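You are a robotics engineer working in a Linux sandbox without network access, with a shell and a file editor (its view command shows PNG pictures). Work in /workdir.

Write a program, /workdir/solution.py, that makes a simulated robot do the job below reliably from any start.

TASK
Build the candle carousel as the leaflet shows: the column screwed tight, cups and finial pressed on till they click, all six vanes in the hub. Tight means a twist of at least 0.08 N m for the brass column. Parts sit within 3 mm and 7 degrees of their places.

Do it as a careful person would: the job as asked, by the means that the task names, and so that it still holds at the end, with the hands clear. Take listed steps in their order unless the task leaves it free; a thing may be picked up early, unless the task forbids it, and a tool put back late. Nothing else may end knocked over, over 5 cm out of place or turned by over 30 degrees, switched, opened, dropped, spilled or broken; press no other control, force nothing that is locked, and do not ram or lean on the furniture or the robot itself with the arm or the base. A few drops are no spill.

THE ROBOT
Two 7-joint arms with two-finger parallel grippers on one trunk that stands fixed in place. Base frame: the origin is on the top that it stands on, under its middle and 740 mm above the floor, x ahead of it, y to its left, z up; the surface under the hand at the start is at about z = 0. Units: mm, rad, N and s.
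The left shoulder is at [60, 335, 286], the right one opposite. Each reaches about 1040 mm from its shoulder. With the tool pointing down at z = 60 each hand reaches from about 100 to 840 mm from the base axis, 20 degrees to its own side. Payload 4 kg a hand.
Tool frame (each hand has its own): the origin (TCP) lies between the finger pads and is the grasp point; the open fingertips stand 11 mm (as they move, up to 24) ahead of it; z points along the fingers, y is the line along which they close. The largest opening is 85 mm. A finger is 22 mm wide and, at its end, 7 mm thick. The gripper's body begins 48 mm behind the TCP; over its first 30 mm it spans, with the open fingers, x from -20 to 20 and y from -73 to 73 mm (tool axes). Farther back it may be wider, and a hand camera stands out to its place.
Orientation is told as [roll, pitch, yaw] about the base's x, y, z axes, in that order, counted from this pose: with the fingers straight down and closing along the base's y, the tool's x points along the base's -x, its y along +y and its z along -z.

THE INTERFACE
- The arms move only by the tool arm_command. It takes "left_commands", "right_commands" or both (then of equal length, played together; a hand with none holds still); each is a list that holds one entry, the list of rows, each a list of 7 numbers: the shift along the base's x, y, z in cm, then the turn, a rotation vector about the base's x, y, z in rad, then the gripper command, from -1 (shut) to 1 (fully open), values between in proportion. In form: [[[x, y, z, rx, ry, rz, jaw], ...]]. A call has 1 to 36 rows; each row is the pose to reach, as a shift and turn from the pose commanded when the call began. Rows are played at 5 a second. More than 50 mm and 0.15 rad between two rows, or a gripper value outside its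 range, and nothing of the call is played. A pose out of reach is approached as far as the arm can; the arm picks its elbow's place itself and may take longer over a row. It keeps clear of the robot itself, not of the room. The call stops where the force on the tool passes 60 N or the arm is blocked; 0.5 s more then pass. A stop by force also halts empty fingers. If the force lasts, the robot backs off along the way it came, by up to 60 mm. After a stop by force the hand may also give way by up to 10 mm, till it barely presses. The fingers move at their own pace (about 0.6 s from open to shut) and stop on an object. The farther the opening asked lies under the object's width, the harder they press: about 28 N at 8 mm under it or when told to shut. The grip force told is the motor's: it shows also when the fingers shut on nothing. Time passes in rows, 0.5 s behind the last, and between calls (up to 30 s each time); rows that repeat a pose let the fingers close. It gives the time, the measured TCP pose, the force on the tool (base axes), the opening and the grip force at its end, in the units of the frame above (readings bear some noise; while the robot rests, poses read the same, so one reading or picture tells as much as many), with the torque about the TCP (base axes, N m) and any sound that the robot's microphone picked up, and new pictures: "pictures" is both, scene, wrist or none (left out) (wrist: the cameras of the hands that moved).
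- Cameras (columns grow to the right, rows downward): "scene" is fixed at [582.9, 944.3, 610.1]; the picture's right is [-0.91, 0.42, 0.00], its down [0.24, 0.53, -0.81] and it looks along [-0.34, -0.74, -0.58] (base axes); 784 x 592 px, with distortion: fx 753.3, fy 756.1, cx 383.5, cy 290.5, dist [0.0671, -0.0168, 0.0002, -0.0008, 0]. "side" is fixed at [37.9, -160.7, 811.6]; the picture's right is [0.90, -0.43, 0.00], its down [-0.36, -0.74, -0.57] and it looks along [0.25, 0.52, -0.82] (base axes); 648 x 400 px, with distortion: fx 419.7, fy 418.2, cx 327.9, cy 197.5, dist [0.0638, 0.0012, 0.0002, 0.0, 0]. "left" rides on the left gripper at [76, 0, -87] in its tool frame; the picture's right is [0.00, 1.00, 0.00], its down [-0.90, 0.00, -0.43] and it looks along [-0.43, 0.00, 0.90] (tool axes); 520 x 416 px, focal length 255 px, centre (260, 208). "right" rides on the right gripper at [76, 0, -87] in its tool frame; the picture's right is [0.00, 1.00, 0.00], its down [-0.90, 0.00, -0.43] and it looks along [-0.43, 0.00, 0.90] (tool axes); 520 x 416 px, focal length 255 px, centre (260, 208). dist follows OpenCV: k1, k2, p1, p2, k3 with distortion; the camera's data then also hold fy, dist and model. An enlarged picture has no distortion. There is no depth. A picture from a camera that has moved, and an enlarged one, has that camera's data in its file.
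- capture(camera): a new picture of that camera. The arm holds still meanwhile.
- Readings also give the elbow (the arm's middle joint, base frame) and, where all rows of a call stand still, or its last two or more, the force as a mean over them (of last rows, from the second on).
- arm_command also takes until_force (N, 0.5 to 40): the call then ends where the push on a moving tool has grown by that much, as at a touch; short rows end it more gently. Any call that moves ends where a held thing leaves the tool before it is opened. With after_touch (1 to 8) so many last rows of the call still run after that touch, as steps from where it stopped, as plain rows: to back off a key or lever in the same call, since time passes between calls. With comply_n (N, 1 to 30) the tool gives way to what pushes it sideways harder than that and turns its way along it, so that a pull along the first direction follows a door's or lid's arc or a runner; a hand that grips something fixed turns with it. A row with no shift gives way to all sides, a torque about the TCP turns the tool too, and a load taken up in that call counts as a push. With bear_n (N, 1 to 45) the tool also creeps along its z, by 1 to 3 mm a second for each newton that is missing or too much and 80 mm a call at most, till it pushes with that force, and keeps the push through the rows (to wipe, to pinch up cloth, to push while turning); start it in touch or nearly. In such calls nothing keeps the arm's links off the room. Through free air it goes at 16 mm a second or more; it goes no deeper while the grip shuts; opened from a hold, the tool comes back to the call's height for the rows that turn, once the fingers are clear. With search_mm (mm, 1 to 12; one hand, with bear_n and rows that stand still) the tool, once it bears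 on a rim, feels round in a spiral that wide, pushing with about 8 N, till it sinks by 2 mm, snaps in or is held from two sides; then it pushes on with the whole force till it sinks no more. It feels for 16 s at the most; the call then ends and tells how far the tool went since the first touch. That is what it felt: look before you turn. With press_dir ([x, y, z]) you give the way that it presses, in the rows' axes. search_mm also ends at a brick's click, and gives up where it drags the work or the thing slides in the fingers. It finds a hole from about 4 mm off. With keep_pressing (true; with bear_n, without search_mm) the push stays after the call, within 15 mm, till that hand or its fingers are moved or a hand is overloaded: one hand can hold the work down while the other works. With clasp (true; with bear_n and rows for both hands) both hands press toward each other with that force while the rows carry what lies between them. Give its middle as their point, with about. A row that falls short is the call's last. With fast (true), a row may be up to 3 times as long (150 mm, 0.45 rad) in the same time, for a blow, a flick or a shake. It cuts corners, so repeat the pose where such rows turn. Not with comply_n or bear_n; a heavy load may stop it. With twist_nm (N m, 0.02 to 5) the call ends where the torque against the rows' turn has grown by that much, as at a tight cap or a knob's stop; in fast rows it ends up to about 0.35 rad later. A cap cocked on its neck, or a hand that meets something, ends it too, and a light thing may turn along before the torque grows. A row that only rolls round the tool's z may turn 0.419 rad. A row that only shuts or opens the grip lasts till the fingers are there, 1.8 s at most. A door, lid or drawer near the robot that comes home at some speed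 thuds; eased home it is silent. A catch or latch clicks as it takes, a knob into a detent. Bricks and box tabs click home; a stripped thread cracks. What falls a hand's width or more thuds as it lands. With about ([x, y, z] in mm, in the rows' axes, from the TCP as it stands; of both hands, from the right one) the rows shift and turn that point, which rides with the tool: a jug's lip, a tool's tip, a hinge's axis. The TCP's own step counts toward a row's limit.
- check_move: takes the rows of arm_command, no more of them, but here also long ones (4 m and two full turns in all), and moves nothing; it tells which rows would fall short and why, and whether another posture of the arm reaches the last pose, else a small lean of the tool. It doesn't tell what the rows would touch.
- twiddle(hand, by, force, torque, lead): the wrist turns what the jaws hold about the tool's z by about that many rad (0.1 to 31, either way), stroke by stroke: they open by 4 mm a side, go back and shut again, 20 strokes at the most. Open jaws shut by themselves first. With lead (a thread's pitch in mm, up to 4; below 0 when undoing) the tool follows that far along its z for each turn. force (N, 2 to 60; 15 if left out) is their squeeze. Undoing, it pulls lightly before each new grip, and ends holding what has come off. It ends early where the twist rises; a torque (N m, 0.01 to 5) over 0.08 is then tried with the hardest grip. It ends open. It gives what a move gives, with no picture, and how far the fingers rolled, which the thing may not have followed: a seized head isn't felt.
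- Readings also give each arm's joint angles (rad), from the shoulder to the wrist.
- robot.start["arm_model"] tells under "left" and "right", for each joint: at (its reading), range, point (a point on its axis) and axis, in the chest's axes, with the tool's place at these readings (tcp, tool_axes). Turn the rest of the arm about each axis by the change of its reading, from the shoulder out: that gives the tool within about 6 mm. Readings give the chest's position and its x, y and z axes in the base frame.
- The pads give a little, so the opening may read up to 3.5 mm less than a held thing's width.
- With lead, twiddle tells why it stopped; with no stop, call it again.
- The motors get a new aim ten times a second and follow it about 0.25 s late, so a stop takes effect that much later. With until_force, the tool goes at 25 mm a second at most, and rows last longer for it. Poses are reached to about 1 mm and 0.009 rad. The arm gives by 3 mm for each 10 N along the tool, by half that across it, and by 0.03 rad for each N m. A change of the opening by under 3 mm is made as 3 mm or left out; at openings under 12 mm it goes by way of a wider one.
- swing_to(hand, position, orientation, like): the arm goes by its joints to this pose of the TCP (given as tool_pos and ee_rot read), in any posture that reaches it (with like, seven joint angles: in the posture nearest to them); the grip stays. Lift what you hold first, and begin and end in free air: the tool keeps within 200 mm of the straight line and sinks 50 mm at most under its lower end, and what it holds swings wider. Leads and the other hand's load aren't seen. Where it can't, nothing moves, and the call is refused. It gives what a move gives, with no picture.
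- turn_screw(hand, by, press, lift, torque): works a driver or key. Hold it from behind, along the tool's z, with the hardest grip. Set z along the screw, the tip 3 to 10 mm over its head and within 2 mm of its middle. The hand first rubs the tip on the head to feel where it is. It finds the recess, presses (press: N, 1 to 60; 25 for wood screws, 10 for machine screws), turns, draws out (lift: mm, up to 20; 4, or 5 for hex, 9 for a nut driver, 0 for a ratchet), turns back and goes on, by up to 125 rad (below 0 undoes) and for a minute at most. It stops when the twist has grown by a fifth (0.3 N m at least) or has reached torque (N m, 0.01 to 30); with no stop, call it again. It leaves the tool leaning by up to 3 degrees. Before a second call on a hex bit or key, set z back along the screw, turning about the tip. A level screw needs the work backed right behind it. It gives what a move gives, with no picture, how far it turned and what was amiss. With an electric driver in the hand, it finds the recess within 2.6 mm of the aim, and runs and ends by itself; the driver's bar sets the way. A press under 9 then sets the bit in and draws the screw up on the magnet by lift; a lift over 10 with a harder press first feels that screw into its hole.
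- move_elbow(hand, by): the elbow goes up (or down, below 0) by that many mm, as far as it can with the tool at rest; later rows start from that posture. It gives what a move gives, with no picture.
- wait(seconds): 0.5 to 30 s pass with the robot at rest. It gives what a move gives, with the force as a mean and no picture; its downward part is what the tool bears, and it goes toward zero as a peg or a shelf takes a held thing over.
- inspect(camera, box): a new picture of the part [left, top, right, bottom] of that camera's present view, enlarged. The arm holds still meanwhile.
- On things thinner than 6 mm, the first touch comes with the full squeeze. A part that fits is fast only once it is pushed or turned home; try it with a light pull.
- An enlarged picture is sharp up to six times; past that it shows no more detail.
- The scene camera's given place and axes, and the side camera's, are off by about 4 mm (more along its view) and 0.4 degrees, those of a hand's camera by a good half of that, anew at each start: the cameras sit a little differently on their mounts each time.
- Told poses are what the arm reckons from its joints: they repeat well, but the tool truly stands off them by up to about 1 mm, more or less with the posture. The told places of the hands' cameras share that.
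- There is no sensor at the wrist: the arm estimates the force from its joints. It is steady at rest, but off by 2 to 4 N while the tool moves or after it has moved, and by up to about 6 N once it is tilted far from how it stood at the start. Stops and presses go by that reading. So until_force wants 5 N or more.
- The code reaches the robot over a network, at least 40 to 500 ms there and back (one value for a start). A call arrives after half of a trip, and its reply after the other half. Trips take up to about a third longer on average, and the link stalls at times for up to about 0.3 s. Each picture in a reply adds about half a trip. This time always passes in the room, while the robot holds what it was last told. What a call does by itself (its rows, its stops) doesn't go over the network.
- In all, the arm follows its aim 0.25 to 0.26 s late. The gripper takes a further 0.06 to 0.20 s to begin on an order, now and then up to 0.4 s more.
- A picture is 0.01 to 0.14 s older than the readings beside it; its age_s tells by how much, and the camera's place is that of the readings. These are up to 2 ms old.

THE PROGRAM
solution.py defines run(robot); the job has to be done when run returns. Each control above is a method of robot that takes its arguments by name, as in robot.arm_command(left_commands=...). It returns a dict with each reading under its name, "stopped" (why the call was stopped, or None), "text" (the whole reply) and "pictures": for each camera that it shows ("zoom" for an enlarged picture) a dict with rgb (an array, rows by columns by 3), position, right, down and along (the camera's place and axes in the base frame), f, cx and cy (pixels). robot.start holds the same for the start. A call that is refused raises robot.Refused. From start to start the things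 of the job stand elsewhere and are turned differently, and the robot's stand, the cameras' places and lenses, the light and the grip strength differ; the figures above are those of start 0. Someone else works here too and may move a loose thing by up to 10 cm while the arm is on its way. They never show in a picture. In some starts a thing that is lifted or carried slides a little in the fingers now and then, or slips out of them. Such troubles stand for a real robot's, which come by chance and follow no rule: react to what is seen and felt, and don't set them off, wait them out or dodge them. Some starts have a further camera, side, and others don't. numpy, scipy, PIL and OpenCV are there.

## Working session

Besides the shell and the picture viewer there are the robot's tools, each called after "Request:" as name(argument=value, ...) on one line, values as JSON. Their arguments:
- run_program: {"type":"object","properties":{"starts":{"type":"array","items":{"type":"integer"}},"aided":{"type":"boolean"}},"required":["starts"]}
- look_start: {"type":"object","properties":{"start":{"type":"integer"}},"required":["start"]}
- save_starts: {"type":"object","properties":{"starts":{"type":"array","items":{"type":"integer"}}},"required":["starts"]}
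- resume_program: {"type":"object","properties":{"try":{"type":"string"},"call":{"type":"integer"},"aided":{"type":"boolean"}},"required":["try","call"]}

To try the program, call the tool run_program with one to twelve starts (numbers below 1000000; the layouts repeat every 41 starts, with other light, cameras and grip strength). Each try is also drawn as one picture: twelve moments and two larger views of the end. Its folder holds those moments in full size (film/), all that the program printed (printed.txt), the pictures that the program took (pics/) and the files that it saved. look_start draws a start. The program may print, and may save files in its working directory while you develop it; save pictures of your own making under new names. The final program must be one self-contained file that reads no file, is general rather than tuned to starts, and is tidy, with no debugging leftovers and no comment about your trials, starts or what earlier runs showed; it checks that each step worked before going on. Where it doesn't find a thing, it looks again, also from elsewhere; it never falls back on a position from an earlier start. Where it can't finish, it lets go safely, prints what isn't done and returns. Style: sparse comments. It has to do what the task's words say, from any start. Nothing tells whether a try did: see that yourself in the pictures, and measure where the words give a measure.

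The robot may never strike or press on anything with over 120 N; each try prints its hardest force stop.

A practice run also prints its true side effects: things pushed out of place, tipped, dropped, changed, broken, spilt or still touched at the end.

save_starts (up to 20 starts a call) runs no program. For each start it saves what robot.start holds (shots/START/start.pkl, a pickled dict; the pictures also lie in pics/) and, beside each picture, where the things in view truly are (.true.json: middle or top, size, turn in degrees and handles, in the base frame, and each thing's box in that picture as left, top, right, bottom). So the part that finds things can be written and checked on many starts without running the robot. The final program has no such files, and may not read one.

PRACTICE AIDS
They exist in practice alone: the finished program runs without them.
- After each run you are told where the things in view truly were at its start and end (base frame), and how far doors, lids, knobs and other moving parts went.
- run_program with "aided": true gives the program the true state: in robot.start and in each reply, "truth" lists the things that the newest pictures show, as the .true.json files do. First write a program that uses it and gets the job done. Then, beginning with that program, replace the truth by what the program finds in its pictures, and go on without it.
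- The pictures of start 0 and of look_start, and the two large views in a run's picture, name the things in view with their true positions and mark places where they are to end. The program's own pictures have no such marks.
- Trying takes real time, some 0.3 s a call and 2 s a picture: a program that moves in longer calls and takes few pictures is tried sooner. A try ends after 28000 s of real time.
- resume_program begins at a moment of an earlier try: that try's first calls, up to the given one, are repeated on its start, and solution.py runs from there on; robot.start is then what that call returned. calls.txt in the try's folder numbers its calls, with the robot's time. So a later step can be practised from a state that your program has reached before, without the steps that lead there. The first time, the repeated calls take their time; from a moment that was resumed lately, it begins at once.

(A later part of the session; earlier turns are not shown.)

```bash
cd /workdir; for s in 0 1; do echo == $s; sed -n '/PICK left hub/,$p' runs/017_start$s/log.txt | grep -v "reject \(cup\|col\|fin\|can\)" | grep -v advance | cut -c1-170 | head -62; done
```

```text
== 0
[254 509s] PICK left hub [254.3 507.4   0. ] lean 0 yaw -148
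[257 515s]   confirm hub 0.85 at [254.6 508.5  17.5] err [-0.4  0.5 -0.5] tilt 0.0/0 yaw 12/-108.0
[265 528s]   confirm base 0.83 at [320.4 255.8  15. ] err [-0.6 -0.2 -0. ] tilt 0.0/0 yaw 107/-103.0
[266 528s]   load hub 0.77 moved [ 0.1  0.  -0.2] at [292.4 256.3 192.4] err [-0.6 -0.7  0.4] tilt 0.3/0 yaw -24/-144.0 op 56.0
[266 528s]   confirm column 0.55 at [321.3 255.6  90.5] err [ 0.3 -0.4 -0.5] tilt 0.0/0 yaw 107/-88.0
[269 537s]   feel off [-0.2  0.2  0.4] F [ 0.2 -0.4  0. ]
[272 540s]   confirm hub 0.85 at [321.2 256.  157.1] err [0.2 0.  0.1] tilt 0.3/1 yaw -24/-144.0
[272 540s] PICK left finial [351.8 462.7   0. ] lean 0 yaw -160
[275 544s]   confirm finial 0.82 at [352.9 463.7  16. ] err [0.9 0.7 0. ] tilt 0.0/0 yaw 0/-121.0
[285 558s]   confirm base 0.79 at [320. 256.  15.] err [-1. -0. -0.] tilt 0.0/0 yaw 107/-103.0
[286 558s]   load finial 0.74 moved [-0.6 -0.4  0.1] at [320.5 256.3 220.7] err [ 0.5  0.3 -0.3] tilt 0.7/1 yaw -34/-155.0 op 20.0
[286 558s]   confirm hub 0.70 at [320.7 256.  157.1] err [-0.3  0.   0.1] tilt 0.5/1 yaw -24/-144.0
[292 569s]   feel off [-0.5 -0.2  0.4] F [ 0.2 -1.4 -0.5]
[295 572s]   confirm finial 0.81 at [320.7 255.8 183.8] err [ 0.7 -0.2  0.8] tilt 0.1/0 yaw -34/-155.0
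[295 572s] PRESS finial
[302 580s] heard snap
[303 582s] SEARCH vane
[311 591s]   reject vane 0.06 at [196.5  36.5  24.1] err [ 29.5 -22.5   0.1] tilt 2.0/2 yaw 150/-45.0
[312 591s]   reject vane 0.24 at [167.3  57.9  24.1] err [ 0.3 -1.1  0.1] tilt 2.0/2 yaw -40/-45.0
[312 591s]   reject vane 0.27 at [128.8  21.6  24.1] err [0.8 1.6 0.1] tilt 2.0/2 yaw -50/-45.0
[313 591s]   reject vane 0.04 at [ 78.  157.5  24.1] err [ 27.  -18.5   0.1] tilt 2.0/2 yaw 150/-45.0
[313 591s]   reject vane 0.21 at [206.6  99.2  24.1] err [0.6 1.2 0.1] tilt 2.0/2 yaw -50/-45.0
[313 591s]   reject vane 0.06 at [ 37.3 113.9  24.1] err [ 25.3 -23.1   0.1] tilt 2.0/2 yaw 140/-45.0
[314 591s]   reject vane 0.25 at [ 50.  174.9  24.1] err [-1.  -1.1  0.1] tilt 2.0/2 yaw -40/-45.0
[314 591s]   reject vane 0.26 at [ 12.9 138.   24.1] err [0.9 1.  0.1] tilt 2.0/2 yaw -50/-45.0
[314 591s]   reject vane 0.27 at [ 89.9 213.4  24.1] err [-0.1 -1.6  0.1] tilt 2.0/2 yaw -40/-45.0
[314 591s]   reject vane 0.06 at [117.  197.7  24.1] err [ 27.  -17.3   0.1] tilt 2.0/2 yaw 150/-45.0
[314 591s]   reject vane 0.06 at [108.4 187.7  24.1] err [ 18.4 -27.3   0.1] tilt 2.0/2 yaw 120/-45.0
[315 591s]   reject vane 0.12 at [156.1   0.7  24.1] err [ 28.1 -19.3   0.1] tilt 2.0/2 yaw 160/-45.0
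[315 591s]   reject vane 0.15 at [113.   74.1  24.1] err [-54.   15.1   0.1] tilt 2.0/2 yaw -120/-45.0
[315 591s]   reject vane 0.08 at [ 43.6 224.3  24.1] err [-46.4   9.3   0.1] tilt 2.0/2 yaw 30/-45.0
[316 591s]   reject vane 0.08 at [-17.5 158.9  24.1] err [-29.5  21.9   0.1] tilt 2.0/2 yaw 40/-45.0
[316 591s]   reject vane 0.09 at [ 65.9 152.5  24.1] err [ 14.9 -23.5   0.1] tilt 2.0/2 yaw 110/-45.0
[317 591s]   reject vane 0.14 at [173.7 134.6  24.1] err [-32.3  36.6   0.1] tilt 2.0/2 yaw -120/-45.0
[318 591s]   reject vane 0.06 at [124.6 215.4  24.1] err [34.6  0.4  0.1] tilt 2.0/2 yaw -130/-45.0
[319 591s]   reject vane 0.08 at [ 64.  246.9  24.1] err [-26.   31.9   0.1] tilt 2.0/2 yaw -120/-45.0
[320 591s]   reject vane 0.03 at [96.5 72.1 24.1] err [-31.5  52.1   0.1] tilt 2.0/2 yaw -80/-45.0
[320 591s]   reject vane 0.10 at [123.8  68.   24.1] err [-43.2   9.    0.1] tilt 2.0/2 yaw -150/-45.0
[320 591s]   reject vane 0.07 at [ 10.6 175.1  24.1] err [-1.4 38.1  0.1] tilt 2.0/2 yaw -150/-45.0
[320 591s]   reject vane 0.16 at [153.5 114.4  24.1] err [-52.5  16.4   0.1] tilt 2.0/2 yaw -120/-45.0
[321 591s]   reject vane 0.06 at [  1.8 184.9  24.1] err [-10.2  47.9   0.1] tilt 2.0/2 yaw -120/-45.0
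[322 591s]   reject vane 0.04 at [104.8  31.7  24.1] err [-23.2  11.7   0.1] tilt 2.0/2 yaw 100/-45.0
[322 591s]   reject vane 0.07 at [ -5.1 159.5  24.1] err [-17.1  22.5   0.1] tilt 2.0/2 yaw 60/-45.0
[322 591s]   reject vane 0.15 at [129.7  90.7  24.1] err [-37.3  31.7   0.1] tilt 2.0/2 yaw -120/-45.0
[326 605s]   reject vane 0.21 at [ 10.5 136.5  24.1] err [-1.5 -0.5  0.1] tilt 2.0/2 yaw -40/-45.0
[327 605s]   reject vane 0.36 at [127.8  18.6  24.1] err [-0.2 -1.4  0.1] tilt 2.0/2 yaw -40/-45.0
[328 605s]   reject vane 0.34 at [205.4  96.3  24.1] err [-0.6 -1.7  0.1] tilt 2.0/2 yaw -40/-45.0
[328 605s]   reject vane 0.30 at [167.6  59.4  24.1] err [0.6 0.4 0.1] tilt 2.0/2 yaw -50/-45.0
[329 605s]   reject vane 0.25 at [ 91.6 214.6  24.1] err [ 1.6 -0.4  0.1] tilt 2.0/2 yaw -50/-45.0
[329 605s]   reject vane 0.07 at [98.9 45.1 24.1] err [-29.1  25.1   0.1] tilt 2.0/2 yaw 40/-45.0
[329 605s]   reject vane 0.26 at [ 48.4 175.2  24.1] err [-2.6 -0.8  0.1] tilt 2.0/2 yaw -40/-45.0
[329 605s]   reject vane 0.10 at [189.4 128.9  24.1] err [-16.6  30.9   0.1] tilt 2.0/2 yaw -140/-45.0
[330 605s]   reject vane 0.04 at [116.7 185.6  24.1] err [ 26.7 -29.4   0.1] tilt 2.0/2 yaw 130/-45.0
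[331 605s]   reject vane 0.09 at [191.7  35.2  24.1] err [ 24.7 -23.8   0.1] tilt 2.0/2 yaw 140/-45.0
[332 605s]   reject vane 0.12 at [161.1 110.4  24.1] err [-44.9  12.4   0.1] tilt 2.0/2 yaw 30/-45.0
[333 605s]   reject vane 0.13 at [ 49.6 222.6  24.1] err [-40.4   7.6   0.1] tilt 2.0/2 yaw 30/-45.0
[334 605s]   reject vane 0.06 at [ 78.1 151.6  24.1] err [ 27.1 -24.4   0.1] tilt 2.0/2 yaw 150/-45.0
[335 605s]   reject vane 0.14 at [120.3  70.3  24.1] err [-46.7  11.3   0.1] tilt 2.0/2 yaw -120/-45.0
[335 605s]   reject vane 0.04 at [-11.3 155.8  24.1] err [-23.3  18.8   0.1] tilt 2.0/2 yaw 40/-45.0
[335 605s]   reject vane 0.07 at [169.8 101.6  24.1] err [-36.2   3.6   0.1] tilt 2.0/2 yaw 60/-45.0
[335 605s]   reject vane 0.29 at [138.6  10.2  24.1] err [10.6 -9.8  0.1] tilt 2.0/2 yaw -40/-45.0
[336 605s]   reject vane 0.14 at [  6.9 184.3  24.1] err [-44.1   8.3   0.1] tilt 2.0/2 yaw -130/-45.0
== 1
[260 491s] PICK left hub [228.4 468.1   0. ] lean 10 yaw -156
[263 494s]   reject hub 0.05 at [228.4 468.1  17.5] err [62.4 29.1 -0.5] tilt 0.0/0 yaw 14/-103.0
[265 494s]   confirm hub 0.79 at [164.9 438.5  17.5] err [-1.1 -0.5 -0.5] tilt 0.0/0 yaw 17/-103.0
[265 494s] MISHAP the hub is not where it was
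[265 494s] PICK left hub [164.9 438.5   0. ] lean 20 yaw -153
[268 497s]   confirm hub 0.86 at [165.6 438.7  17.5] err [-0.4 -0.3 -0.5] tilt 0.0/0 yaw 17/-103.0
[275 508s]   confirm base 0.82 at [312.8 215.9  15. ] err [-0.2 -0.1 -0. ] tilt 0.0/0 yaw -144/-114.0
[276 508s]   load hub 0.77 moved [-0.2 -0.  -0.2] at [285.4 223.9 192.5] err [-0.6 -0.1  0.5] tilt 0.3/0 yaw -25/-145.0 op 56.0
[276 508s]   confirm column 0.53 at [315.  215.6  90.5] err [ 2.  -0.4 -0.5] tilt 0.0/0 yaw -144/-132.0
[282 519s]   feel off [-0.4  0.1  0.6] F [ 0.1 -0.5  0.3]
[285 522s]   confirm hub 0.87 at [315.2 215.5 157.5] err [ 0.2 -0.5  0.5] tilt 0.3/0 yaw -24/-145.0
[285 522s] PICK left finial [275.1 524.    0. ] lean 0 yaw -140
[288 526s]   confirm finial 0.82 at [275.5 524.5  16. ] err [ 0.5 -0.5 -0. ] tilt 0.0/0 yaw 0/-170.0
[298 540s]   confirm base 0.63 at [312.8 215.6  15. ] err [-2.2 -0.4 -0. ] tilt 0.0/0 yaw -144/-114.0
[299 540s]   load finial 0.73 moved [-0.1  0.2  0.1] at [314.7 215.7 220.9] err [-0.3 -0.3 -0.1] tilt 0.4/0 yaw -65/126.0 op 19.6
[299 540s]   confirm hub 0.68 at [315.1 215.1 157.5] err [ 0.1 -0.9  0.5] tilt 0.2/0 yaw -25/-145.0
[302 546s]   feel off [ 0.4  0.6 -0. ] F [ 1.9 -0.8  0.8]
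[305 548s]   confirm finial 0.82 at [315.7 215.6 183.7] err [-0.3 -0.4  0.7] tilt 0.3/0 yaw -65/126.0
[305 548s] PRESS finial
[310 554s] heard snap
[311 555s] SEARCH vane
[319 564s]   reject vane 0.24 at [129.7  22.   24.1] err [1.7 2.  0.1] tilt 2.0/2 yaw -50/-45.0
[320 564s]   reject vane 0.09 at [235.8  80.8  24.1] err [ 29.8 -17.2   0.1] tilt 2.0/2 yaw 160/-45.0
[321 564s]   reject vane 0.06 at [196.9  37.5  24.1] err [ 29.9 -21.5   0.1] tilt 2.0/2 yaw 150/-45.0
[322 564s]   reject vane 0.20 at [207.9  98.   24.1] err [1.9 0.  0.1] tilt 2.0/2 yaw -50/-45.0
[322 564s]   reject vane 0.25 at [168.2  60.5  24.1] err [1.2 1.5 0.1] tilt 2.0/2 yaw -50/-45.0
[323 564s]   reject vane 0.08 at [ 78.7 158.2  24.1] err [ 27.7 -17.8   0.1] tilt 2.0/2 yaw 150/-45.0
[324 564s]   reject vane 0.28 at [ 92.  216.9  24.1] err [3.  1.9 0.1] tilt 2.0/2 yaw -50/-45.0
[325 564s]   reject vane 0.27 at [ 13.9 139.   24.1] err [1.9 2.  0.1] tilt 2.0/2 yaw -50/-45.0
[325 564s]   reject vane 0.09 at [119.  198.5  24.1] err [ 30.  -16.5   0.1] tilt 2.0/2 yaw 150/-45.0
[325 564s]   reject vane 0.05 at [ 37.5 115.7  24.1] err [ 25.5 -21.3   0.1] tilt 2.0/2 yaw 140/-45.0
[325 564s]   reject vane 0.29 at [ 51.5 176.5  24.1] err [0.5 0.5 0.1] tilt 2.0/2 yaw -40/-45.0
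[325 564s]   reject vane 0.03 at [109.9 187.9  24.1] err [ 20.9 -27.1   0.1] tilt 2.0/2 yaw 120/-45.0
[325 564s]   reject vane 0.06 at [155.4   0.5  24.1] err [ 27.4 -19.5   0.1] tilt 2.0/2 yaw 150/-45.0
[325 564s]   reject vane 0.13 at [115.1  76.1  24.1] err [-51.9  17.1   0.1] tilt 2.0/2 yaw -120/-45.0
[326 564s]   reject vane 0.11 at [ 45.4 224.7  24.1] err [-43.6   9.7   0.1] tilt 2.0/2 yaw 30/-45.0
[327 564s]   reject vane 0.10 at [-16.1 160.   24.1] err [-28.1  23.    0.1] tilt 2.0/2 yaw 40/-45.0
[327 564s]   reject vane 0.10 at [123.9  66.6  24.1] err [-43.1   7.6   0.1] tilt 2.0/2 yaw -150/-45.0
[327 564s]   reject vane 0.09 at [177.4 132.9  24.1] err [-28.6  34.9   0.1] tilt 2.0/2 yaw -130/-45.0
[328 564s]   reject vane 0.09 at [ 54.3 216.6  24.1] err [-34.7   1.6   0.1] tilt 2.0/2 yaw 60/-45.0
[329 564s]   reject vane 0.02 at [98.1 73.3 24.1] err [-29.9  53.3   0.1] tilt 2.0/2 yaw -80/-45.0
[329 564s]   reject vane 0.06 at [ 13.1 176.6  24.1] err [-37.9   0.6   0.1] tilt 2.0/2 yaw -150/-45.0
[330 564s]   reject vane 0.14 at [ -9.9 170.6  24.1] err [-21.9  33.6   0.1] tilt 2.0/2 yaw 30/-45.0
[331 564s]   reject vane 0.07 at [ 64.7 247.3  24.1] err [-24.3  32.3   0.1] tilt 2.0/2 yaw -120/-45.0
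[331 564s]   reject vane 0.05 at [106.2  33.7  24.1] err [-21.8  13.7   0.1] tilt 2.0/2 yaw 100/-45.0
[331 564s]   reject vane 0.15 at [155.6 114.8  24.1] err [-50.4  16.8   0.1] tilt 2.0/2 yaw -120/-45.0
[332 564s]   reject vane 0.15 at [131.5  92.4  24.1] err [-35.5  33.4   0.1] tilt 2.0/2 yaw -120/-45.0
[333 564s]   reject vane 0.06 at [  4.  186.7  24.1] err [-47.   10.7   0.1] tilt 2.0/2 yaw -120/-45.0
[337 577s]   reject vane 0.27 at [128.9  18.1  24.1] err [ 0.9 -1.9  0.1] tilt 2.0/2 yaw -40/-45.0
[338 577s]   reject vane 0.21 at [ 13.6 137.1  24.1] err [1.6 0.1 0.1] tilt 2.0/2 yaw -40/-45.0
[339 577s]   reject vane 0.28 at [207.7  97.1  24.1] err [ 1.7 -0.9  0.1] tilt 2.0/2 yaw -50/-45.0
[339 577s]   reject vane 0.29 at [169.   59.2  24.1] err [2.  0.2 0.1] tilt 2.0/2 yaw -50/-45.0
[340 577s]   reject vane 0.08 at [232.4  73.9  24.1] err [ 26.4 -24.1   0.1] tilt 2.0/2 yaw 140/-45.0
[340 577s]   reject vane 0.23 at [ 50.8 174.6  24.1] err [-0.2 -1.4  0.1] tilt 2.0/2 yaw -40/-45.0
[341 577s]   reject vane 0.26 at [ 93.2 214.4  24.1] err [ 4.2 -0.6  0.1] tilt 2.0/2 yaw -50/-45.0
[341 577s]   reject vane 0.07 at [100.6  44.3  24.1] err [-27.4  24.3   0.1] tilt 2.0/2 yaw 40/-45.0
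[342 577s]   reject vane 0.04 at [118.6 186.9  24.1] err [ 29.6 -28.1   0.1] tilt 2.0/2 yaw 130/-45.0
[343 577s]   reject vane 0.10 at [187.6 131.6  24.1] err [-18.4  33.6   0.1] tilt 2.0/2 yaw -130/-45.0
[344 577s]   reject vane 0.06 at [193.5  36.5  24.1] err [ 26.5 -22.5   0.1] tilt 2.0/2 yaw 150/-45.0
[345 577s]   reject vane 0.12 at [162.7 110.9  24.1] err [-43.3  12.9   0.1] tilt 2.0/2 yaw 30/-45.0
[345 577s]   reject vane 0.08 at [172.1 103.3  24.1] err [-33.9   5.3   0.1] tilt 2.0/2 yaw 60/-45.0
[346 577s]   reject vane 0.14 at [ 52.6 224.1  24.1] err [-36.4   9.1   0.1] tilt 2.0/2 yaw 30/-45.0
```

```bash
cd /workdir && for s in 0 2; do echo == $s; sed -n '/SEARCH vane/,$p' runs/017_start$s/log.txt | grep -v "reject" | grep -v "advance\|confirm base" | cut -c1-200 | head -64; done; for s in 1 3; do echo == $s; sed -n '/SEARCH vane/,$p' runs/017_start$s/log.txt | grep -v "reject" | grep -v advance | cut -c1-220 | uniq -f2 | head -22; done; grep -B7 -A12 "MISHAP the fin" runs/017_start3/log.txt | cut -c1-170;  grep -B4 -A1 "MISHAP the cup" runs/017_start3/log.txt | cut -c1-170
```

```text
== 0
[303 582s] SEARCH vane
[359 634s]   confirm vane 0.57 at [ 50.9 173.7  24.1] err [-0.1 -2.3  0.1] tilt 2.0/2 yaw -45/-45.0
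[360 634s]   confirm vane 0.48 at [209.8  93.4  24.1] err [ 3.8 -4.6  0.1] tilt 2.0/2 yaw -44/-45.0
[365 634s] PICK right vane [183.1 119.1   8. ] lean 2 yaw 136
[370 650s]   confirm vane 0.56 at [208.   95.5  24.2] err [ 2.  -2.5  0.2] tilt 2.0/2 yaw -45/-45.0
[379 663s] SWING right [188.4 115.3  51.6] [358.5 274.2 230.3]
[385 671s]   load vane 0.53 moved [-1.1  0.5 -0.1] at [382.7 262.2 203.8] err [ 0.7 -1.8 -0.2] tilt 0.4/0 yaw -25/-24.0 op 4.0
[385 671s]   confirm hub 0.67 at [320.1 255.2 157.1] err [-0.9 -0.8  0.1] tilt 0.3/0 yaw -25/-145.0
[390 680s] stopped arm_command stopped in row 8 (right hand): the force on the tool changed by as much as was asked; the 
[390 680s]   feel off [ 0.5  0.9 16.2] F [-0.3 -0.7  1. ]
[391 682s] MISHAP the vane did not go in
[395 684s]   load vane 0.55 moved [-0.5 -0.1  0. ] at [356.4 202.9 204.1] err [ 0.4 -1.1  0.1] tilt 0.4/0 yaw -25/-25.0 op 4.0
[395 684s]   confirm hub 0.60 at [320.5 255.  157.1] err [-0.5 -1.   0.1] tilt 1.3/1 yaw -24/-144.0
[401 696s]   feel off [0.5 0.3 0.6] F [0.3 0.3 1.3]
[404 700s]   confirm vane 0.72 at [372.4 233.  160.9] err [ 0.4 -1.   1.9] tilt 1.5/5 yaw -23/-24.0
[404 700s] PICK right vane [ 24.5 199.8   8. ] lean 2 yaw 135
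[407 704s]   confirm vane 0.80 at [ 49.8 175.1  24.2] err [-1.2 -0.9  0.2] tilt 2.0/2 yaw -45/-45.0
[421 725s]   load vane 0.67 moved [ 0.1  0.  -0. ] at [256.9 247.8 205.4] err [-0.1 -0.2  0.4] tilt 1.3/1 yaw 156/156.0 op 4.0
[421 725s]   confirm hub 0.66 at [321.3 255.4 157.1] err [ 0.3 -0.6  0.1] tilt 2.3/2 yaw -24/-143.0
[425 735s]   feel off [ 0.1  0.2 -0.1] F [-0.2  0.   1. ]
[428 738s]   confirm vane 0.83 at [269.6 278.7 163.3] err [-0.4 -0.3  1.3] tilt 1.3/2 yaw 156/156.0
[428 738s] SEARCH vane
[534 838s]   confirm vane 0.45 at [128.7  18.9  23.9] err [ 0.7 -1.1 -0.1] tilt 2.0/2 yaw -43/-45.0
[537 838s] PICK right vane [101.6  44.3   7.8] lean 2 yaw 137
[542 851s]   confirm vane 0.84 at [128.2  19.7  24. ] err [ 0.2 -0.3 -0. ] tilt 2.0/2 yaw -45/-45.0
[551 864s]   load vane 0.64 moved [-0.5 -0.1 -0.1] at [384.8 261.  203. ] err [-0.2 -1.  -0. ] tilt 1.9/2 yaw 35/36.0 op 4.0
[551 864s]   confirm hub 0.61 at [320.7 255.3 157.1] err [-0.3 -0.7  0.1] tilt 0.5/1 yaw -24/-144.0
[555 874s]   feel off [-0.2 -0.   0.1] F [0.1 1.4 0.7]
[558 876s]   confirm vane 0.78 at [366.7 288.2 160.7] err [0.7 0.2 1.7] tilt 1.5/5 yaw 36/36.0
[558 876s] SEARCH vane
[616 927s]   confirm vane 0.69 at [167.7  55.9  24.1] err [ 0.7 -3.1  0.1] tilt 2.0/2 yaw -45/-45.0
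[617 927s] PICK left vane [141.2  81.9   8. ] lean 2 yaw 135
[621 940s]   confirm vane 0.78 at [167.2  59.1  24.2] err [0.2 0.1 0.2] tilt 2.0/2 yaw -45/-45.0
[632 956s]   load vane 0.57 moved [ 0.2 -0.7 -0.2] at [256.1 248.6 204.4] err [ 0.1  0.6 -0.6] tilt 0.7/2 yaw -144/-144.0 op 4.0
[632 956s]   confirm hub 0.55 at [321.2 256.1 157.1] err [0.2 0.1 0.1] tilt 3.0/3 yaw -24/-144.0
[638 968s]   feel off [ 0.1 -0.3  0.2] F [-0.3 -0.4 -0.5]
[641 971s]   confirm vane 0.69 at [275.8 221.9 164.2] err [-0.2 -1.1  3.2] tilt 2.5/3 yaw -144/-144.0
[641 971s] SEARCH vane
[746 1076s] MISHAP no loose vane is in sight
[746 1076s] SEARCH vane
[791 1123s]   confirm vane 0.48 at [ 91.9 212.5  24.2] err [ 1.9 -2.5  0.2] tilt 2.0/2 yaw -44/-45.0
[796 1123s] PICK right vane [ 65.1 238.1   8.1] lean 8 yaw 136
[799 1132s] check_move right hand would fall short: row 6 (row 6: the arm would meet the robot's body; short by 18.0 mm and 0.087 rad; no clear posture reaches the last pose
[800 1132s] check_move right hand would fall short: row 5, 6 (row 5: the arm would meet the robot's body; short by 18.0 mm and 0.087 rad; no clear posture reaches the last p
[801 1132s] check_move right hand would fall short: row 7 (row 7: the arm would meet the robot's body; short by 19.0 mm and 0.087 rad; no clear posture reaches the last pose
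[802 1132s] check_move right hand would fall short: row 5, 6 (row 5: the arm would meet the other arm; short by 20.0 mm and 0.105 rad; no clear posture reaches the last pose
[803 1132s] check_move right hand would fall short: row 7, 8 (row 7: the arm would meet the other arm; short by 18.0 mm and 0.087 rad; no clear posture reaches the last pose
[804 1132s] check_move right hand would fall short: row 7 (row 7: the arm would meet the robot's body; short by 19.0 mm and 0.087 rad; no clear posture reaches the last pose
[805 1132s] check_move right hand would fall short: row 6, 7 (row 6: the arm would meet the other arm; short by 22.0 mm and 0.122 rad; no clear posture reaches the last pose
[806 1132s] check_move right hand would fall short: row 7, 8 (row 7: the arm would meet the other arm; short by 19.0 mm and 0.087 rad; no clear posture reaches the last pose
[807 1132s] check_move right hand would fall short: row 5, 6 (row 5: the arm would meet the other arm; short by 23.0 mm and 0.14 rad; no clear posture reaches the last pose 
[808 1132s] check_move right hand would fall short: row 7 (row 7: the arm would meet the robot's body; short by 20.0 mm and 0.087 rad; no clear posture reaches the last pose
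[809 1132s] check_move right hand would fall short: row 7, 8 (row 7: the arm would meet the other arm; short by 22.0 mm and 0.122 rad; no clear posture reaches the last pose
[810 1132s] check_move right hand would fall short: row 6, 7 (row 6: the arm would meet the other arm; short by 24.0 mm and 0.14 rad; no clear posture reaches the last pose 
[810 1132s] SWING right [ 190.3 -110.2  360.7] [ 69.4 234.2  81.3]
[813 1146s] check_move right hand would fall short: row 2, 3, 4 (row 2: the arm would meet the other arm; short by 10.0 mm and 0.0 rad; no clear posture reaches the last pos
[813 1146s] MISHAP no clear way for the right hand
[813 1146s] PICK right vane [ 65.1 238.1   8.1] lean 8 yaw 136
[814 1146s] check_move right hand would fall short: row 3, 4 (row 3: the arm would meet the other arm; short by 27.0 mm and 0.0 rad; no clear posture reaches the last pose f
[815 1146s] check_move right hand would fall short: row 3, 4, 5 (row 3: the arm would meet the other arm; short by 24.0 mm and 0.0 rad; no clear posture reaches the last pos
[816 1146s] check_move right hand would fall short: row 4, 5 (row 4: the arm would meet the other arm; short by 25.0 mm and 0.0 rad; no clear posture reaches the last pose f
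[817 1146s] check_move right hand would fall short: row 2, 3, 4 (row 2: the arm would meet the other arm; short by 14.0 mm and 0.0 rad; no clear posture reaches the last pos
[818 1146s] check_move right hand would fall short: row 4, 5, 6 (row 4: the arm would meet the other arm; short by 38.0 mm and 0.0 rad; no clear posture reaches the last pos
[819 1146s] check_move right hand would fall short: row 4, 5, 6 (row 4: the arm would meet the other arm; short by 36.0 mm and 0.0 rad; no clear posture reaches the last pos
== 2
[325 645s] SEARCH vane
[369 689s]   confirm vane 0.58 at [205.1  97.2  24.1] err [-0.9 -0.8  0.1] tilt 2.0/2 yaw -45/-45.0
[379 689s] PICK right vane [178.7 123.2   8. ] lean 2 yaw 135
[382 704s]   confirm vane 0.80 at [205.6  97.6  24.1] err [-0.4 -0.4  0.1] tilt 2.0/2 yaw -45/-45.0
[394 722s] stopped arm_command stopped in row 6 (right hand): the held thing left the tool; the commanded pose is now the
[394 722s] MISHAP the vane slipped out of the fingers
[394 722s] SEARCH vane
[456 784s]   confirm vane 0.57 at [ 50.6 175.9  24.1] err [-0.4 -0.1  0.1] tilt 2.0/2 yaw -45/-45.0
[460 784s] PICK right vane [ 24.3 202.    7.9] lean 2 yaw 135
[465 802s]   confirm vane 0.78 at [ 50.3 175.3  24. ] err [-0.7 -0.7  0. ] tilt 2.0/2 yaw -45/-45.0
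[476 818s]   load vane 0.56 moved [-0.3  0.3 -0.2] at [356.9 195.2 205.3] err [-0.1  0.2  0.3] tilt 1.1/1 yaw -84/-84.0 op 4.1
[476 818s]   confirm hub 0.63 at [320.  248.3 157.2] err [-1.   0.3  0.2] tilt 1.1/1 yaw -84/156.0
[479 827s]   feel off [0.8 0.7 0.6] F [-0.4 -1.6  1.9]
[482 830s]   confirm vane 0.82 at [327.7 192.4 161.6] err [-0.3 -0.6  1.6] tilt 1.1/4 yaw -83/-83.0
[482 830s] SEARCH vane
[542 890s]   confirm vane 0.48 at [129.7  21.   24.4] err [1.7 1.  0.4] tilt 2.0/2 yaw -44/-45.0
[547 890s] PICK right vane [102.9  46.7   8.3] lean 2 yaw 136
[552 907s]   confirm vane 0.77 at [128.1  20.   24.4] err [ 0.1 -0.   0.4] tilt 2.0/2 yaw -45/-45.0
[561 922s]   load vane 0.69 moved [ 0.1  0.  -0. ] at [283.  299.5 204.6] err [ 0.  -0.5  0.6] tilt 1.1/1 yaw 96/96.0 op 4.1
[561 922s]   confirm hub 0.69 at [321.1 247.2 157.2] err [ 0.1 -0.8  0.2] tilt 1.5/2 yaw -82/158.0
[565 933s]   feel off [-0.5  0.1  0.4] F [-0.1 -1.7  1.5]
[568 936s]   confirm vane 0.75 at [313.1 303.1 163.1] err [0.1 0.1 1.1] tilt 0.7/2 yaw 97/97.0
[568 936s] SEARCH vane
[686 1056s] MISHAP no loose vane is in sight
[686 1056s] SEARCH vane
[757 1130s]   confirm vane 0.45 at [167.4  59.3  24.1] err [0.4 0.3 0.1] tilt 2.0/2 yaw -44/-45.0
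[758 1130s] PICK left vane [140.6  84.9   8. ] lean 2 yaw 136
[762 1145s]   confirm vane 0.78 at [166.4  57.6  24.1] err [-0.6 -1.4  0.1] tilt 2.0/2 yaw -45/-45.0
[773 1160s]   load vane 0.64 moved [0.1 0.5 0. ] at [359.6 195.6 203.1] err [-0.4 -2.4 -0.9] tilt 1.4/1 yaw -22/-22.0 op 4.1
[773 1160s]   confirm hub 0.54 at [319.7 246.3 157.2] err [-0.3 -1.7  0.2] tilt 0.6/0 yaw -82/157.0
[779 1173s]   feel off [ 0.  -0.5  0.2] F [ 1.2 -0.5  0.1]
[782 1176s]   confirm vane 0.73 at [372.7 224.8 161.2] err [ 0.7 -2.2  2.2] tilt 1.2/5 yaw -22/-22.0
[782 1176s] SEARCH vane
[891 1295s] MISHAP no loose vane is in sight
[891 1295s] SEARCH vane
[1009 1425s] MISHAP no loose vane is in sight
[1009 1425s] SEARCH vane
[1124 1552s] MISHAP no loose vane is in sight
[1124 1552s] END
== 1
[311 555s] SEARCH vane
[376 603s]   confirm vane 0.63 at [207.8  97.7  24.1] err [ 1.8 -0.3  0.1] tilt 2.0/2 yaw -45/-45.0
[377 603s]   confirm vane 0.60 at [ 52.  176.   24.1] err [ 1.  -0.   0.1] tilt 2.0/2 yaw -45/-45.0
[377 603s]   confirm vane 0.47 at [132.3  19.1  24.4] err [ 4.3 -0.9  0.4] tilt 2.0/2 yaw -44/-45.0
[379 603s] PICK right vane [181.4 123.8   8. ] lean 2 yaw 135
[384 617s]   confirm vane 0.74 at [205.9  97.7  24.2] err [-0.1 -0.3  0.2] tilt 2.0/2 yaw -45/-45.0
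[393 628s] check_move right hand would fall short: row 5, 6 (row 5: the arm would meet the other arm; short by 78.0 mm and 0.105 rad; no clear posture reaches the last pose
[394 628s] check_move right hand would fall short: row 4, 5, 6 (row 4: the arm would meet the other arm; short by 5.0 mm and 0.0 rad; no clear posture reaches the last pose
[395 628s] check_move right hand would fall short: row 4, 5, 6 (row 4: the arm would meet the other arm; short by 8.0 mm and 0.017 rad; no clear posture reaches the last po
[396 628s] check_move right hand would fall short: row 5, 6 (row 5: the arm would meet the other arm; short by 48.0 mm and 0.07 rad; no clear posture reaches the last pose 
[397 628s] check_move right hand would fall short: row 5, 6 (row 5: the arm would meet the other arm; short by 72.0 mm and 0.105 rad; no clear posture reaches the last pose
[398 628s] check_move right hand would fall short: row 5, 6 (row 5: the arm would meet the other arm; short by 60.0 mm and 0.087 rad; no clear posture reaches the last pose
[399 628s] check_move right hand would fall short: row 5, 6 (row 5: the arm would meet the other arm; short by 71.0 mm and 0.105 rad; no clear posture reaches the last pose
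[400 628s] check_move right hand would fall short: row 6, 7 (row 6: the arm would meet the other arm; short by 46.0 mm and 0.07 rad; no clear posture reaches the last pose 
[401 628s] check_move right hand would fall short: row 6, 7 (row 6: the arm would meet the other arm; short by 63.0 mm and 0.105 rad; no clear posture reaches the last pose
[402 628s] check_move right hand would fall short: row 6, 7 (row 6: the arm would meet the other arm; short by 57.0 mm and 0.087 rad; no clear posture reaches the last pose
[402 628s] SWING right [186.2 117.8  51.5] [352.4 233.4 230.7]
[405 636s] check_move right hand would fall short: row 2, 3 (row 2: the arm would meet the other arm; short by 71.0 mm and 0.0 rad; no clear posture reaches the last pose f
[405 636s] MISHAP no clear way for the right hand
[406 636s] check_move right hand would fall short: row 1, 2 (row 1: the arm would meet the other arm; short by 10.0 mm and 0.0 rad; no clear posture reaches the last pose f
[407 636s] check_move right hand would fall short: row 1, 2, 3 (row 1: the arm would meet the other arm; short by 12.0 mm and 0.0 rad; no clear posture reaches the last pos
[408 636s] check_move right hand would fall short: row 3, 4 (row 3: the arm would meet the other arm; short by 42.0 mm and 0.0 rad; no clear posture reaches the last pose f
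== 3
[338 628s] SEARCH vane
[398 686s]   confirm vane 0.64 at [ 89.9 213.9  24.1] err [ 0.9 -1.1  0.1] tilt 2.0/2 yaw -44/-45.0
[401 686s]   confirm vane 0.61 at [206.4  97.7  24.2] err [ 0.4 -0.3  0.2] tilt 2.0/2 yaw -45/-45.0
[404 686s] PICK right vane [180.  123.7   8.1] lean 2 yaw 135
[409 702s]   confirm vane 0.76 at [206.4  98.1  24.2] err [0.4 0.1 0.2] tilt 2.0/2 yaw -45/-45.0
[422 720s]   confirm base 0.73 at [328.  247.7  15. ] err [0.  0.7 0. ] tilt 0.0/0 yaw -21/-111.0
[423 720s]   load vane 0.65 moved [-0.3  0.5 -0. ] at [363.5 195.7 204.3] err [ 0.5 -0.3  0.3] tilt 0.6/0 yaw -85/-85.0 op 3.9
[423 720s]   confirm hub 0.60 at [328.2 247.7 156.9] err [ 0.2  0.7 -0.1] tilt 0.9/0 yaw -85/155.0
[426 728s]   feel off [0.3 0.1 0.2] F [-0.9 -0.1  0.2]
[429 731s]   confirm vane 0.74 at [333.9 190.6 161.2] err [ 0.9 -1.4  2.2] tilt 1.1/5 yaw -85/-85.0
[429 731s] PICK right vane [ 63.3 239.9   8. ] lean 2 yaw 136
[430 731s] check_move right hand would fall short: row 5 (row 5: the arm would meet the other arm; short by 49.0 mm and 0.105 rad; no clear posture reaches the last pose fr
[431 731s] check_move right hand would fall short: row 5, 6 (row 5: the arm would meet the other arm; short by 54.0 mm and 0.122 rad; no clear posture reaches the last pose
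[432 731s] check_move right hand would fall short: row 5 (row 5: the arm would meet the other arm; short by 53.0 mm and 0.122 rad; no clear posture reaches the last pose fr
[433 731s] check_move right hand would fall short: row 5, 6 (row 5: the arm would meet the other arm; short by 56.0 mm and 0.14 rad; no clear posture reaches the last pose 
[434 731s] check_move right hand would fall short: row 5, 6 (row 5: the arm would meet the other arm; short by 56.0 mm and 0.122 rad; no clear posture reaches the last pose
[435 731s] check_move right hand would fall short: row 5 (row 5: the arm would meet the other arm; short by 57.0 mm and 0.122 rad; no clear posture reaches the last pose fr
[436 731s] check_move right hand would fall short: row 5, 6 (row 5: the arm would meet the other arm; short by 60.0 mm and 0.14 rad; no clear posture reaches the last pose 
[437 731s] check_move right hand would fall short: row 5, 6 (row 5: the arm would meet the other arm; short by 58.0 mm and 0.157 rad; no clear posture reaches the last pose
[438 731s] check_move right hand would fall short: row 5, 6 (row 5: the arm would meet the other arm; short by 61.0 mm and 0.14 rad; no clear posture reaches the last pose 
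[439 731s] check_move right hand would fall short: row 7 (row 7: the arm would meet the other arm; short by 64.0 mm and 0.122 rad; no clear posture reaches the last pose fr
[440 731s] check_move right hand would fall short: row 5, 6 (row 5: the arm would meet the other arm; short by 60.0 mm and 0.157 rad; no clear posture reaches the last pose
[295 562s] SWING left [327.3 248.  210.5] [284.9 584.   70. ]
[300 576s]   confirm finial 0.82 at [285.9 583.7  16. ] err [-0.1  0.7  0. ] tilt 0.0/0 yaw -0/-105.0
[312 593s]   confirm base 0.75 at [326.4 247.3  15. ] err [-1.6  0.3  0. ] tilt 0.0/0 yaw -21/-111.0
[313 593s]   load finial 0.67 moved [-0.3 -0.3  0.2] at [327.8 247.3 220.5] err [-0.2  0.3 -0.5] tilt 0.3/0 yaw -65/-172.0 op 19.5
[313 593s]   confirm hub 0.67 at [327.3 247.4 156.9] err [-0.7 -0.6 -0.1] tilt 0.7/1 yaw -85/155.0
[319 603s] stopped arm_command stopped in row 6 (left hand): the force on the tool changed by as much as was asked; the c
[319 603s]   feel off [ 0.4 -0.2  4.8] F [0.4 2.1 0.3]
[320 605s] MISHAP the finial did not go in
[320 605s] -- advance cpu 10
[323 607s]   confirm base 0.76 at [327.  247.3  15. ] err [-1.   0.3  0. ] tilt 0.0/0 yaw -21/-111.0
[324 607s]   load finial 0.67 moved [-0.  -0.   0.1] at [328.2 248.2 220.2] err [ 0.2  0.2 -0.8] tilt 0.7/1 yaw -65/-172.0 op 19.5
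[324 607s]   confirm hub 0.68 at [327.7 247.4 156.9] err [-0.3 -0.6 -0.1] tilt 0.5/0 yaw -85/155.0
[330 618s]   feel off [-0.4  0.   0.1] F [ 2.3  2.9 -0.3]
[333 621s]   confirm finial 0.79 at [328.2 247.5 183.3] err [ 0.2 -0.5  0.3] tilt 0.6/0 yaw -65/-173.0
[333 621s] -- advance cpu 11
[333 621s] PRESS finial
[337 627s] heard snap
[338 628s] -- advance cpu 11
[338 628s] SEARCH vane
[346 638s]   reject vane 0.06 at [195.3  38.   24.1] err [ 28.3 -21.    0.1] tilt 2.0/2 yaw 150/-45.0
[124 305s] -- advance cpu 5
[124 305s] PICK left cup [403.8 457.4   0. ] lean 10 yaw -160
[127 310s]   reject cup 0.02 at [403.8 457.4  12. ] err [-46.2  73.4   0. ] tilt 0.0/0 yaw 0/-135.0
[129 310s]   confirm cup 0.85 at [449.3 382.9  12. ] err [-0.7 -1.1 -0. ] tilt 0.0/0 yaw -0/-135.0
[129 310s] MISHAP the cup is not where it was
[129 310s] -- advance cpu 6
```

```bash
cd /workdir && cat > t10.py <<'EOF'
import pickle,numpy as np
np.set_printoptions(precision=2,suppress=True,linewidth=200)
for s,ns in ((1,(4,60,110,200,260,311,318,372,379,383,392)),(3,(4,290,299,338,408,421,428)),(0,(4,303,369,378,383,406,420,620,631,795)),(2,(381,390,391,392,393,394))):
    log=pickle.load(open(f'runs/017_start{s}/record.pkl','rb'))[0]
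    for n in ns:
        while isinstance(log[n][2],str) or 'left_elbow' not in log[n][2]: n-=1
        r=log[n][2];print(s,n,*[f"{h[0]} {np.round(r[h+'_tool_pos'])} e{np.round(r[h+'_elbow'])} q{np.round(r[h+'_joint angles'],1)}" for h in('left','right')],r['right_opening'])
    if s==1: print(log[393][2]['text'][:600])
    if s==2:
        print(log[394][2]['text'][:300]);print(np.array(log[394][1]['right_commands'][0]))
EOF
python t10.py
```

```text
1 4 l [350. 600. 340.] e[151. 361. 696.] q[-0.3  0.2  0.6  1.5 -0.1  1.4 -1.5] r [ 190. -110.  359.] e[  37. -384.  703.] q[ 1.1 -0.1  0.   1.8  0.   1.5  0.5] 85.0
1 60 l [350. 600. 340.] e[145. 367. 696.] q[-0.3  0.2  0.5  1.5 -0.1  1.4 -1.5] r [255. 159.  45.] e[-22. -17. 554.] q[ 1.8  0.9  0.7  2.2  0.2 -0.5  2.3] 0.0
1 110 l [372. 366.  34.] e[341. 151. 543.] q[-2.6 -0.9 -2.1  2.1 -0.9  1.   0.9] r [ 190. -110.  360.] e[  97. -410.  697.] q[ 1.9 -0.2  0.7  1.8  0.1  1.5  0.3] 0.0
1 200 l [524. 389. 100.] e[340. 193. 569.] q[-2.7 -0.8 -2.2  1.7 -0.8  1.1  0.7] r [ 190. -110.  360.] e[  97. -410.  697.] q[ 1.9 -0.2  0.7  1.8  0.1  1.5  0.3] 0.0
1 259 l [307. 272. 116.] e[142. 231. 687.] q[-2.4 -0.3 -2.4  2.4 -0.4  0.6  1.3] r [ 190. -110.  360.] e[  96. -409.  698.] q[ 1.9 -0.2  0.7  1.8  0.1  1.5  0.3] 0.0
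1 311 l [314. 215. 238.] e[ 67.  24. 575.] q[-1.6 -0.8 -1.2  2.1 -0.7  1.5  1.1] r [ 190. -110.  360.] e[  96. -409.  698.] q[ 1.9 -0.2  0.7  1.8  0.1  1.5  0.3] 0.0
1 316 l [350. 600. 340.] e[343. 290. 595.] q[-3.  -0.7 -1.4  1.5 -0.7  1.8 -0.8] r [121. 110. 240.] e[  12. -160.  668.] q[ 1.9  0.4  0.7  1.6 -0.3  1.2  1.2] 85.0
1 370 l [290. 449. 361.] e[215. 181. 648.] q[-2.4 -0.5 -1.   1.8 -0.6  1.8 -0.9] r [ 191. -111.  360.] e[ 166. -426.  682.] q[ 2.4 -0.4  0.9  1.8  0.3  1.5  0.1] 85.0
1 370 l [290. 449. 361.] e[215. 181. 648.] q[-2.4 -0.5 -1.   1.8 -0.6  1.8 -0.9] r [ 191. -111.  360.] e[ 166. -426.  682.] q[ 2.4 -0.4  0.9  1.8  0.3  1.5  0.1] 85.0
1 383 l [350. 600. 339.] e[312. 290. 621.] q[-3.  -0.6 -1.5  1.5 -0.6  1.7 -0.9] r [188. 118.  81.] e[-24. -27. 566.] q[ 1.9  0.8  1.   1.8 -0.9  1.  -1.3] 19.9
1 392 l [350. 600. 339.] e[312. 290. 621.] q[-3.  -0.6 -1.5  1.5 -0.6  1.7 -0.9] r [186. 118.  52.] e[-12. -19. 560.] q[ 1.8  0.8  0.9  1.8 -0.9  0.9 -1.3] 3.8
right hand would fall short: row 5, 6 (row 5: the arm would meet the other arm; short by 78.0 mm and 0.105 rad; no clear posture reaches the last pose from here; it does with the tool turned by [0.244, -0.105, 0.0] rad about the base axes)
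3 4 l [350. 599. 341.] e[137. 375. 697.] q[-0.5  0.2  0.4  1.5 -0.1  1.4 -1.5] r [ 190. -110.  360.] e[  33. -380.  703.] q[ 1.  -0.1 -0.   1.8 -0.   1.5  0.6] 85.3
3 282 l [327. 248. 210.] e[ 74. 101. 639.] q[-1.7 -0.6 -1.4  2.1 -0.6  1.2  1.2] r [ 189. -110.  360.] e[  35. -382.  703.] q[ 1.  -0.1  0.   1.8 -0.   1.5  0.5] 0.0
3 299 l [285. 584.  69.] e[168. 495. 657.] q[-1.   0.5 -0.2  2.2  0.2  0.5 -0.2] r [ 189. -110.  360.] e[  35. -382.  703.] q[ 1.  -0.1  0.   1.8 -0.   1.5  0.5] 0.0
3 338 l [326. 248. 239.] e[ 72. 343. 706.] q[-0.4  0.  -0.7  2.1  0.   1.  -0. ] r [ 190. -110.  360.] e[  35. -382.  703.] q[ 1.  -0.1  0.   1.8 -0.   1.5  0.5] 0.0
3 408 l [350. 600. 340.] e[115. 396. 698.] q[-0.8  0.2 -0.1  1.5  0.   1.4 -1.6] r [187. 117.  82.] e[ 75. -72. 618.] q[ 1.5  0.7  0.4  1.8 -0.4  0.8 -1.7] 20.0
3 421 l [350. 600. 340.] e[115. 396. 698.] q[-0.8  0.2 -0.1  1.5  0.   1.4 -1.6] r [361. 224. 231.] e[161. -17. 548.] q[ 1.3  0.9  0.6  0.8 -0.5  1.6 -2.3] 3.9
3 428 l [350. 600. 340.] e[115. 396. 698.] q[-0.8  0.2 -0.1  1.5  0.   1.4 -1.6] r [331. 221. 216.] e[136. -20. 560.] q[ 1.3  0.9  0.6  0.9 -0.5  1.5 -2.3] 12.7
0 4 l [350. 600. 340.] e[148. 365. 696.] q[-0.3  0.2  0.6  1.5 -0.1  1.4 -1.5] r [ 190. -110.  359.] e[  37. -383.  703.] q[ 1.1 -0.1  0.   1.8  0.   1.5  0.5] 85.2
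0 303 l [318. 256. 238.] e[ 61. 336. 707.] q[-0.1  0.  -0.4  2.1  0.   1.  -0. ] r [ 190. -110.  360.] e[  42. -386.  703.] q[ 1.2 -0.1  0.1  1.8  0.   1.5  0.5] 0.0
0 369 l [350. 600. 340.] e[126. 385. 698.] q[-0.6  0.2  0.2  1.5 -0.   1.4 -1.6] r [190. 113.  81.] e[ 58. -65. 613.] q[ 1.6  0.7  0.5  1.8 -0.5  0.8 -1.6] 19.6
0 378 l [350. 600. 340.] e[126. 385. 698.] q[-0.6  0.2  0.2  1.5 -0.   1.4 -1.6] r [188. 115.  52.] e[ 59. -48. 598.] q[ 1.6  0.7  0.5  1.8 -0.6  0.7 -1.5] 19.6
0 383 l [350. 600. 340.] e[126. 385. 698.] q[-0.6  0.2  0.2  1.5 -0.   1.4 -1.6] r [358. 274. 230.] e[214.  -2. 500.] q[ 1.1  1.   0.2  0.4 -0.2  1.7 -1.5] 4.0
0 406 l [350. 600. 340.] e[126. 385. 698.] q[-0.6  0.2  0.2  1.5 -0.   1.4 -1.6] r [ 30. 193.  81.] e[ 11. -50. 596.] q[ 1.8  0.7  0.2  1.6 -0.3  0.8 -2.2] 20.0
0 419 l [350. 600. 340.] e[126. 385. 698.] q[-0.6  0.2  0.2  1.5 -0.   1.4 -1.6] r [284. 236. 231.] e[249. -77. 564.] q[ 1.   0.9 -0.6  0.9  0.4  1.5  1.3] 4.0
0 620 l [147.  77.  82.] e[231. 224. 656.] q[ 0.6  0.5 -0.8  2.3  0.7  0.6 -1.2] r [ 191. -110.  361.] e[  23. -375.  703.] q[ 0.8 -0.1 -0.2  1.8 -0.   1.5  0.6] 85.2
0 630 l [279. 265. 230.] e[285. 579. 540.] q[-0.8  0.9 -2.1  2.2  0.8  1.6  0.9] r [ 191. -110.  361.] e[  23. -375.  703.] q[ 0.8 -0.1 -0.2  1.8 -0.   1.5  0.6] 85.2
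0 789 l [290. 449. 360.] e[ 98. 216. 689.] q[-2.  -0.3 -0.9  1.8 -0.4  1.6 -1.2] r [ 190. -110.  361.] e[  56. -393.  702.] q[ 1.4 -0.2  0.3  1.8  0.1  1.5  0.5] 85.2
2 381 l [350. 600. 341.] e[ 98. 415. 696.] q[-1.1  0.2 -0.4  1.5  0.1  1.4 -1.7] r [185. 116.  82.] e[-20. -33. 573.] q[ 1.9  0.8  1.   1.8 -0.8  1.  -1.3] 20.1
2 390 l [350. 600. 341.] e[ 98. 415. 696.] q[-1.1  0.2 -0.4  1.5  0.1  1.4 -1.7] r [186. 117.  51.] e[-14. -18. 558.] q[ 1.8  0.9  0.9  1.8 -0.9  0.9 -1.3] 20.1
2 391 l [350. 600. 341.] e[ 98. 415. 696.] q[-1.1  0.2 -0.4  1.5  0.1  1.4 -1.7] r [185. 118.  52.] e[-15. -18. 558.] q[ 1.8  0.9  0.9  1.8 -0.9  0.9 -1.3] 20.1
2 392 l [350. 600. 341.] e[ 98. 415. 696.] q[-1.1  0.2 -0.4  1.5  0.1  1.4 -1.7] r [185. 118.  52.] e[-18. -18. 558.] q[ 1.8  0.9  0.9  1.8 -0.9  0.9 -1.3] 4.1
2 392 l [350. 600. 341.] e[ 98. 415. 696.] q[-1.1  0.2 -0.4  1.5  0.1  1.4 -1.7] r [185. 118.  52.] e[-18. -18. 558.] q[ 1.8  0.9  0.9  1.8 -0.9  0.9 -1.3] 4.1
2 394 l [350. 600. 341.] e[ 98. 414. 696.] q[-1.1  0.2 -0.4  1.5  0.1  1.4 -1.7] r [251. 180. 173.] e[ 15.  -9. 554.] q[ 1.7  0.9  1.1  1.4 -0.8  1.4 -1.8] 0.0
clock: 721.8
left_tool_pos: [349.8, 600.1, 341.1]
left_ee_rot: [0.004, -0.002, -0.789]
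left_ft_force: [0.1, -1.0, -0.4]
left_wrist_torque: [0.25, -0.24, -0.18]
left_opening: 0.0
left_grip_force: 24.9
left_joint angles: [-1.08, 0.229, -0.417, 1.511, 0.091, 1.419, -1.693]
left_elbow: [97.9, 413.9, 695
[[ 0.    0.    2.5  -0.   -0.    0.   -1.  ]
 [ 0.    0.    2.5   0.    0.    0.   -1.  ]
 [ 1.76  1.66  5.07 -0.01  0.   -0.11 -1.  ]
 [ 3.53  3.32  7.63 -0.01  0.   -0.22 -1.  ]
 [ 5.29  4.98 10.2  -0.02  0.   -0.34 -1.  ]
 [ 7.05  6.64 12.76 -0.03  0.   -0.45 -1.  ]
 [ 8.82  8.3  15.33 -0.03  0.   -0.56 -1.  ]
 [10.58  9.96 17.9  -0.04 -0.   -0.67 -1.  ]
 [10.58  9.96 17.9  -0.04 -0.   -0.67 -1.  ]]
```

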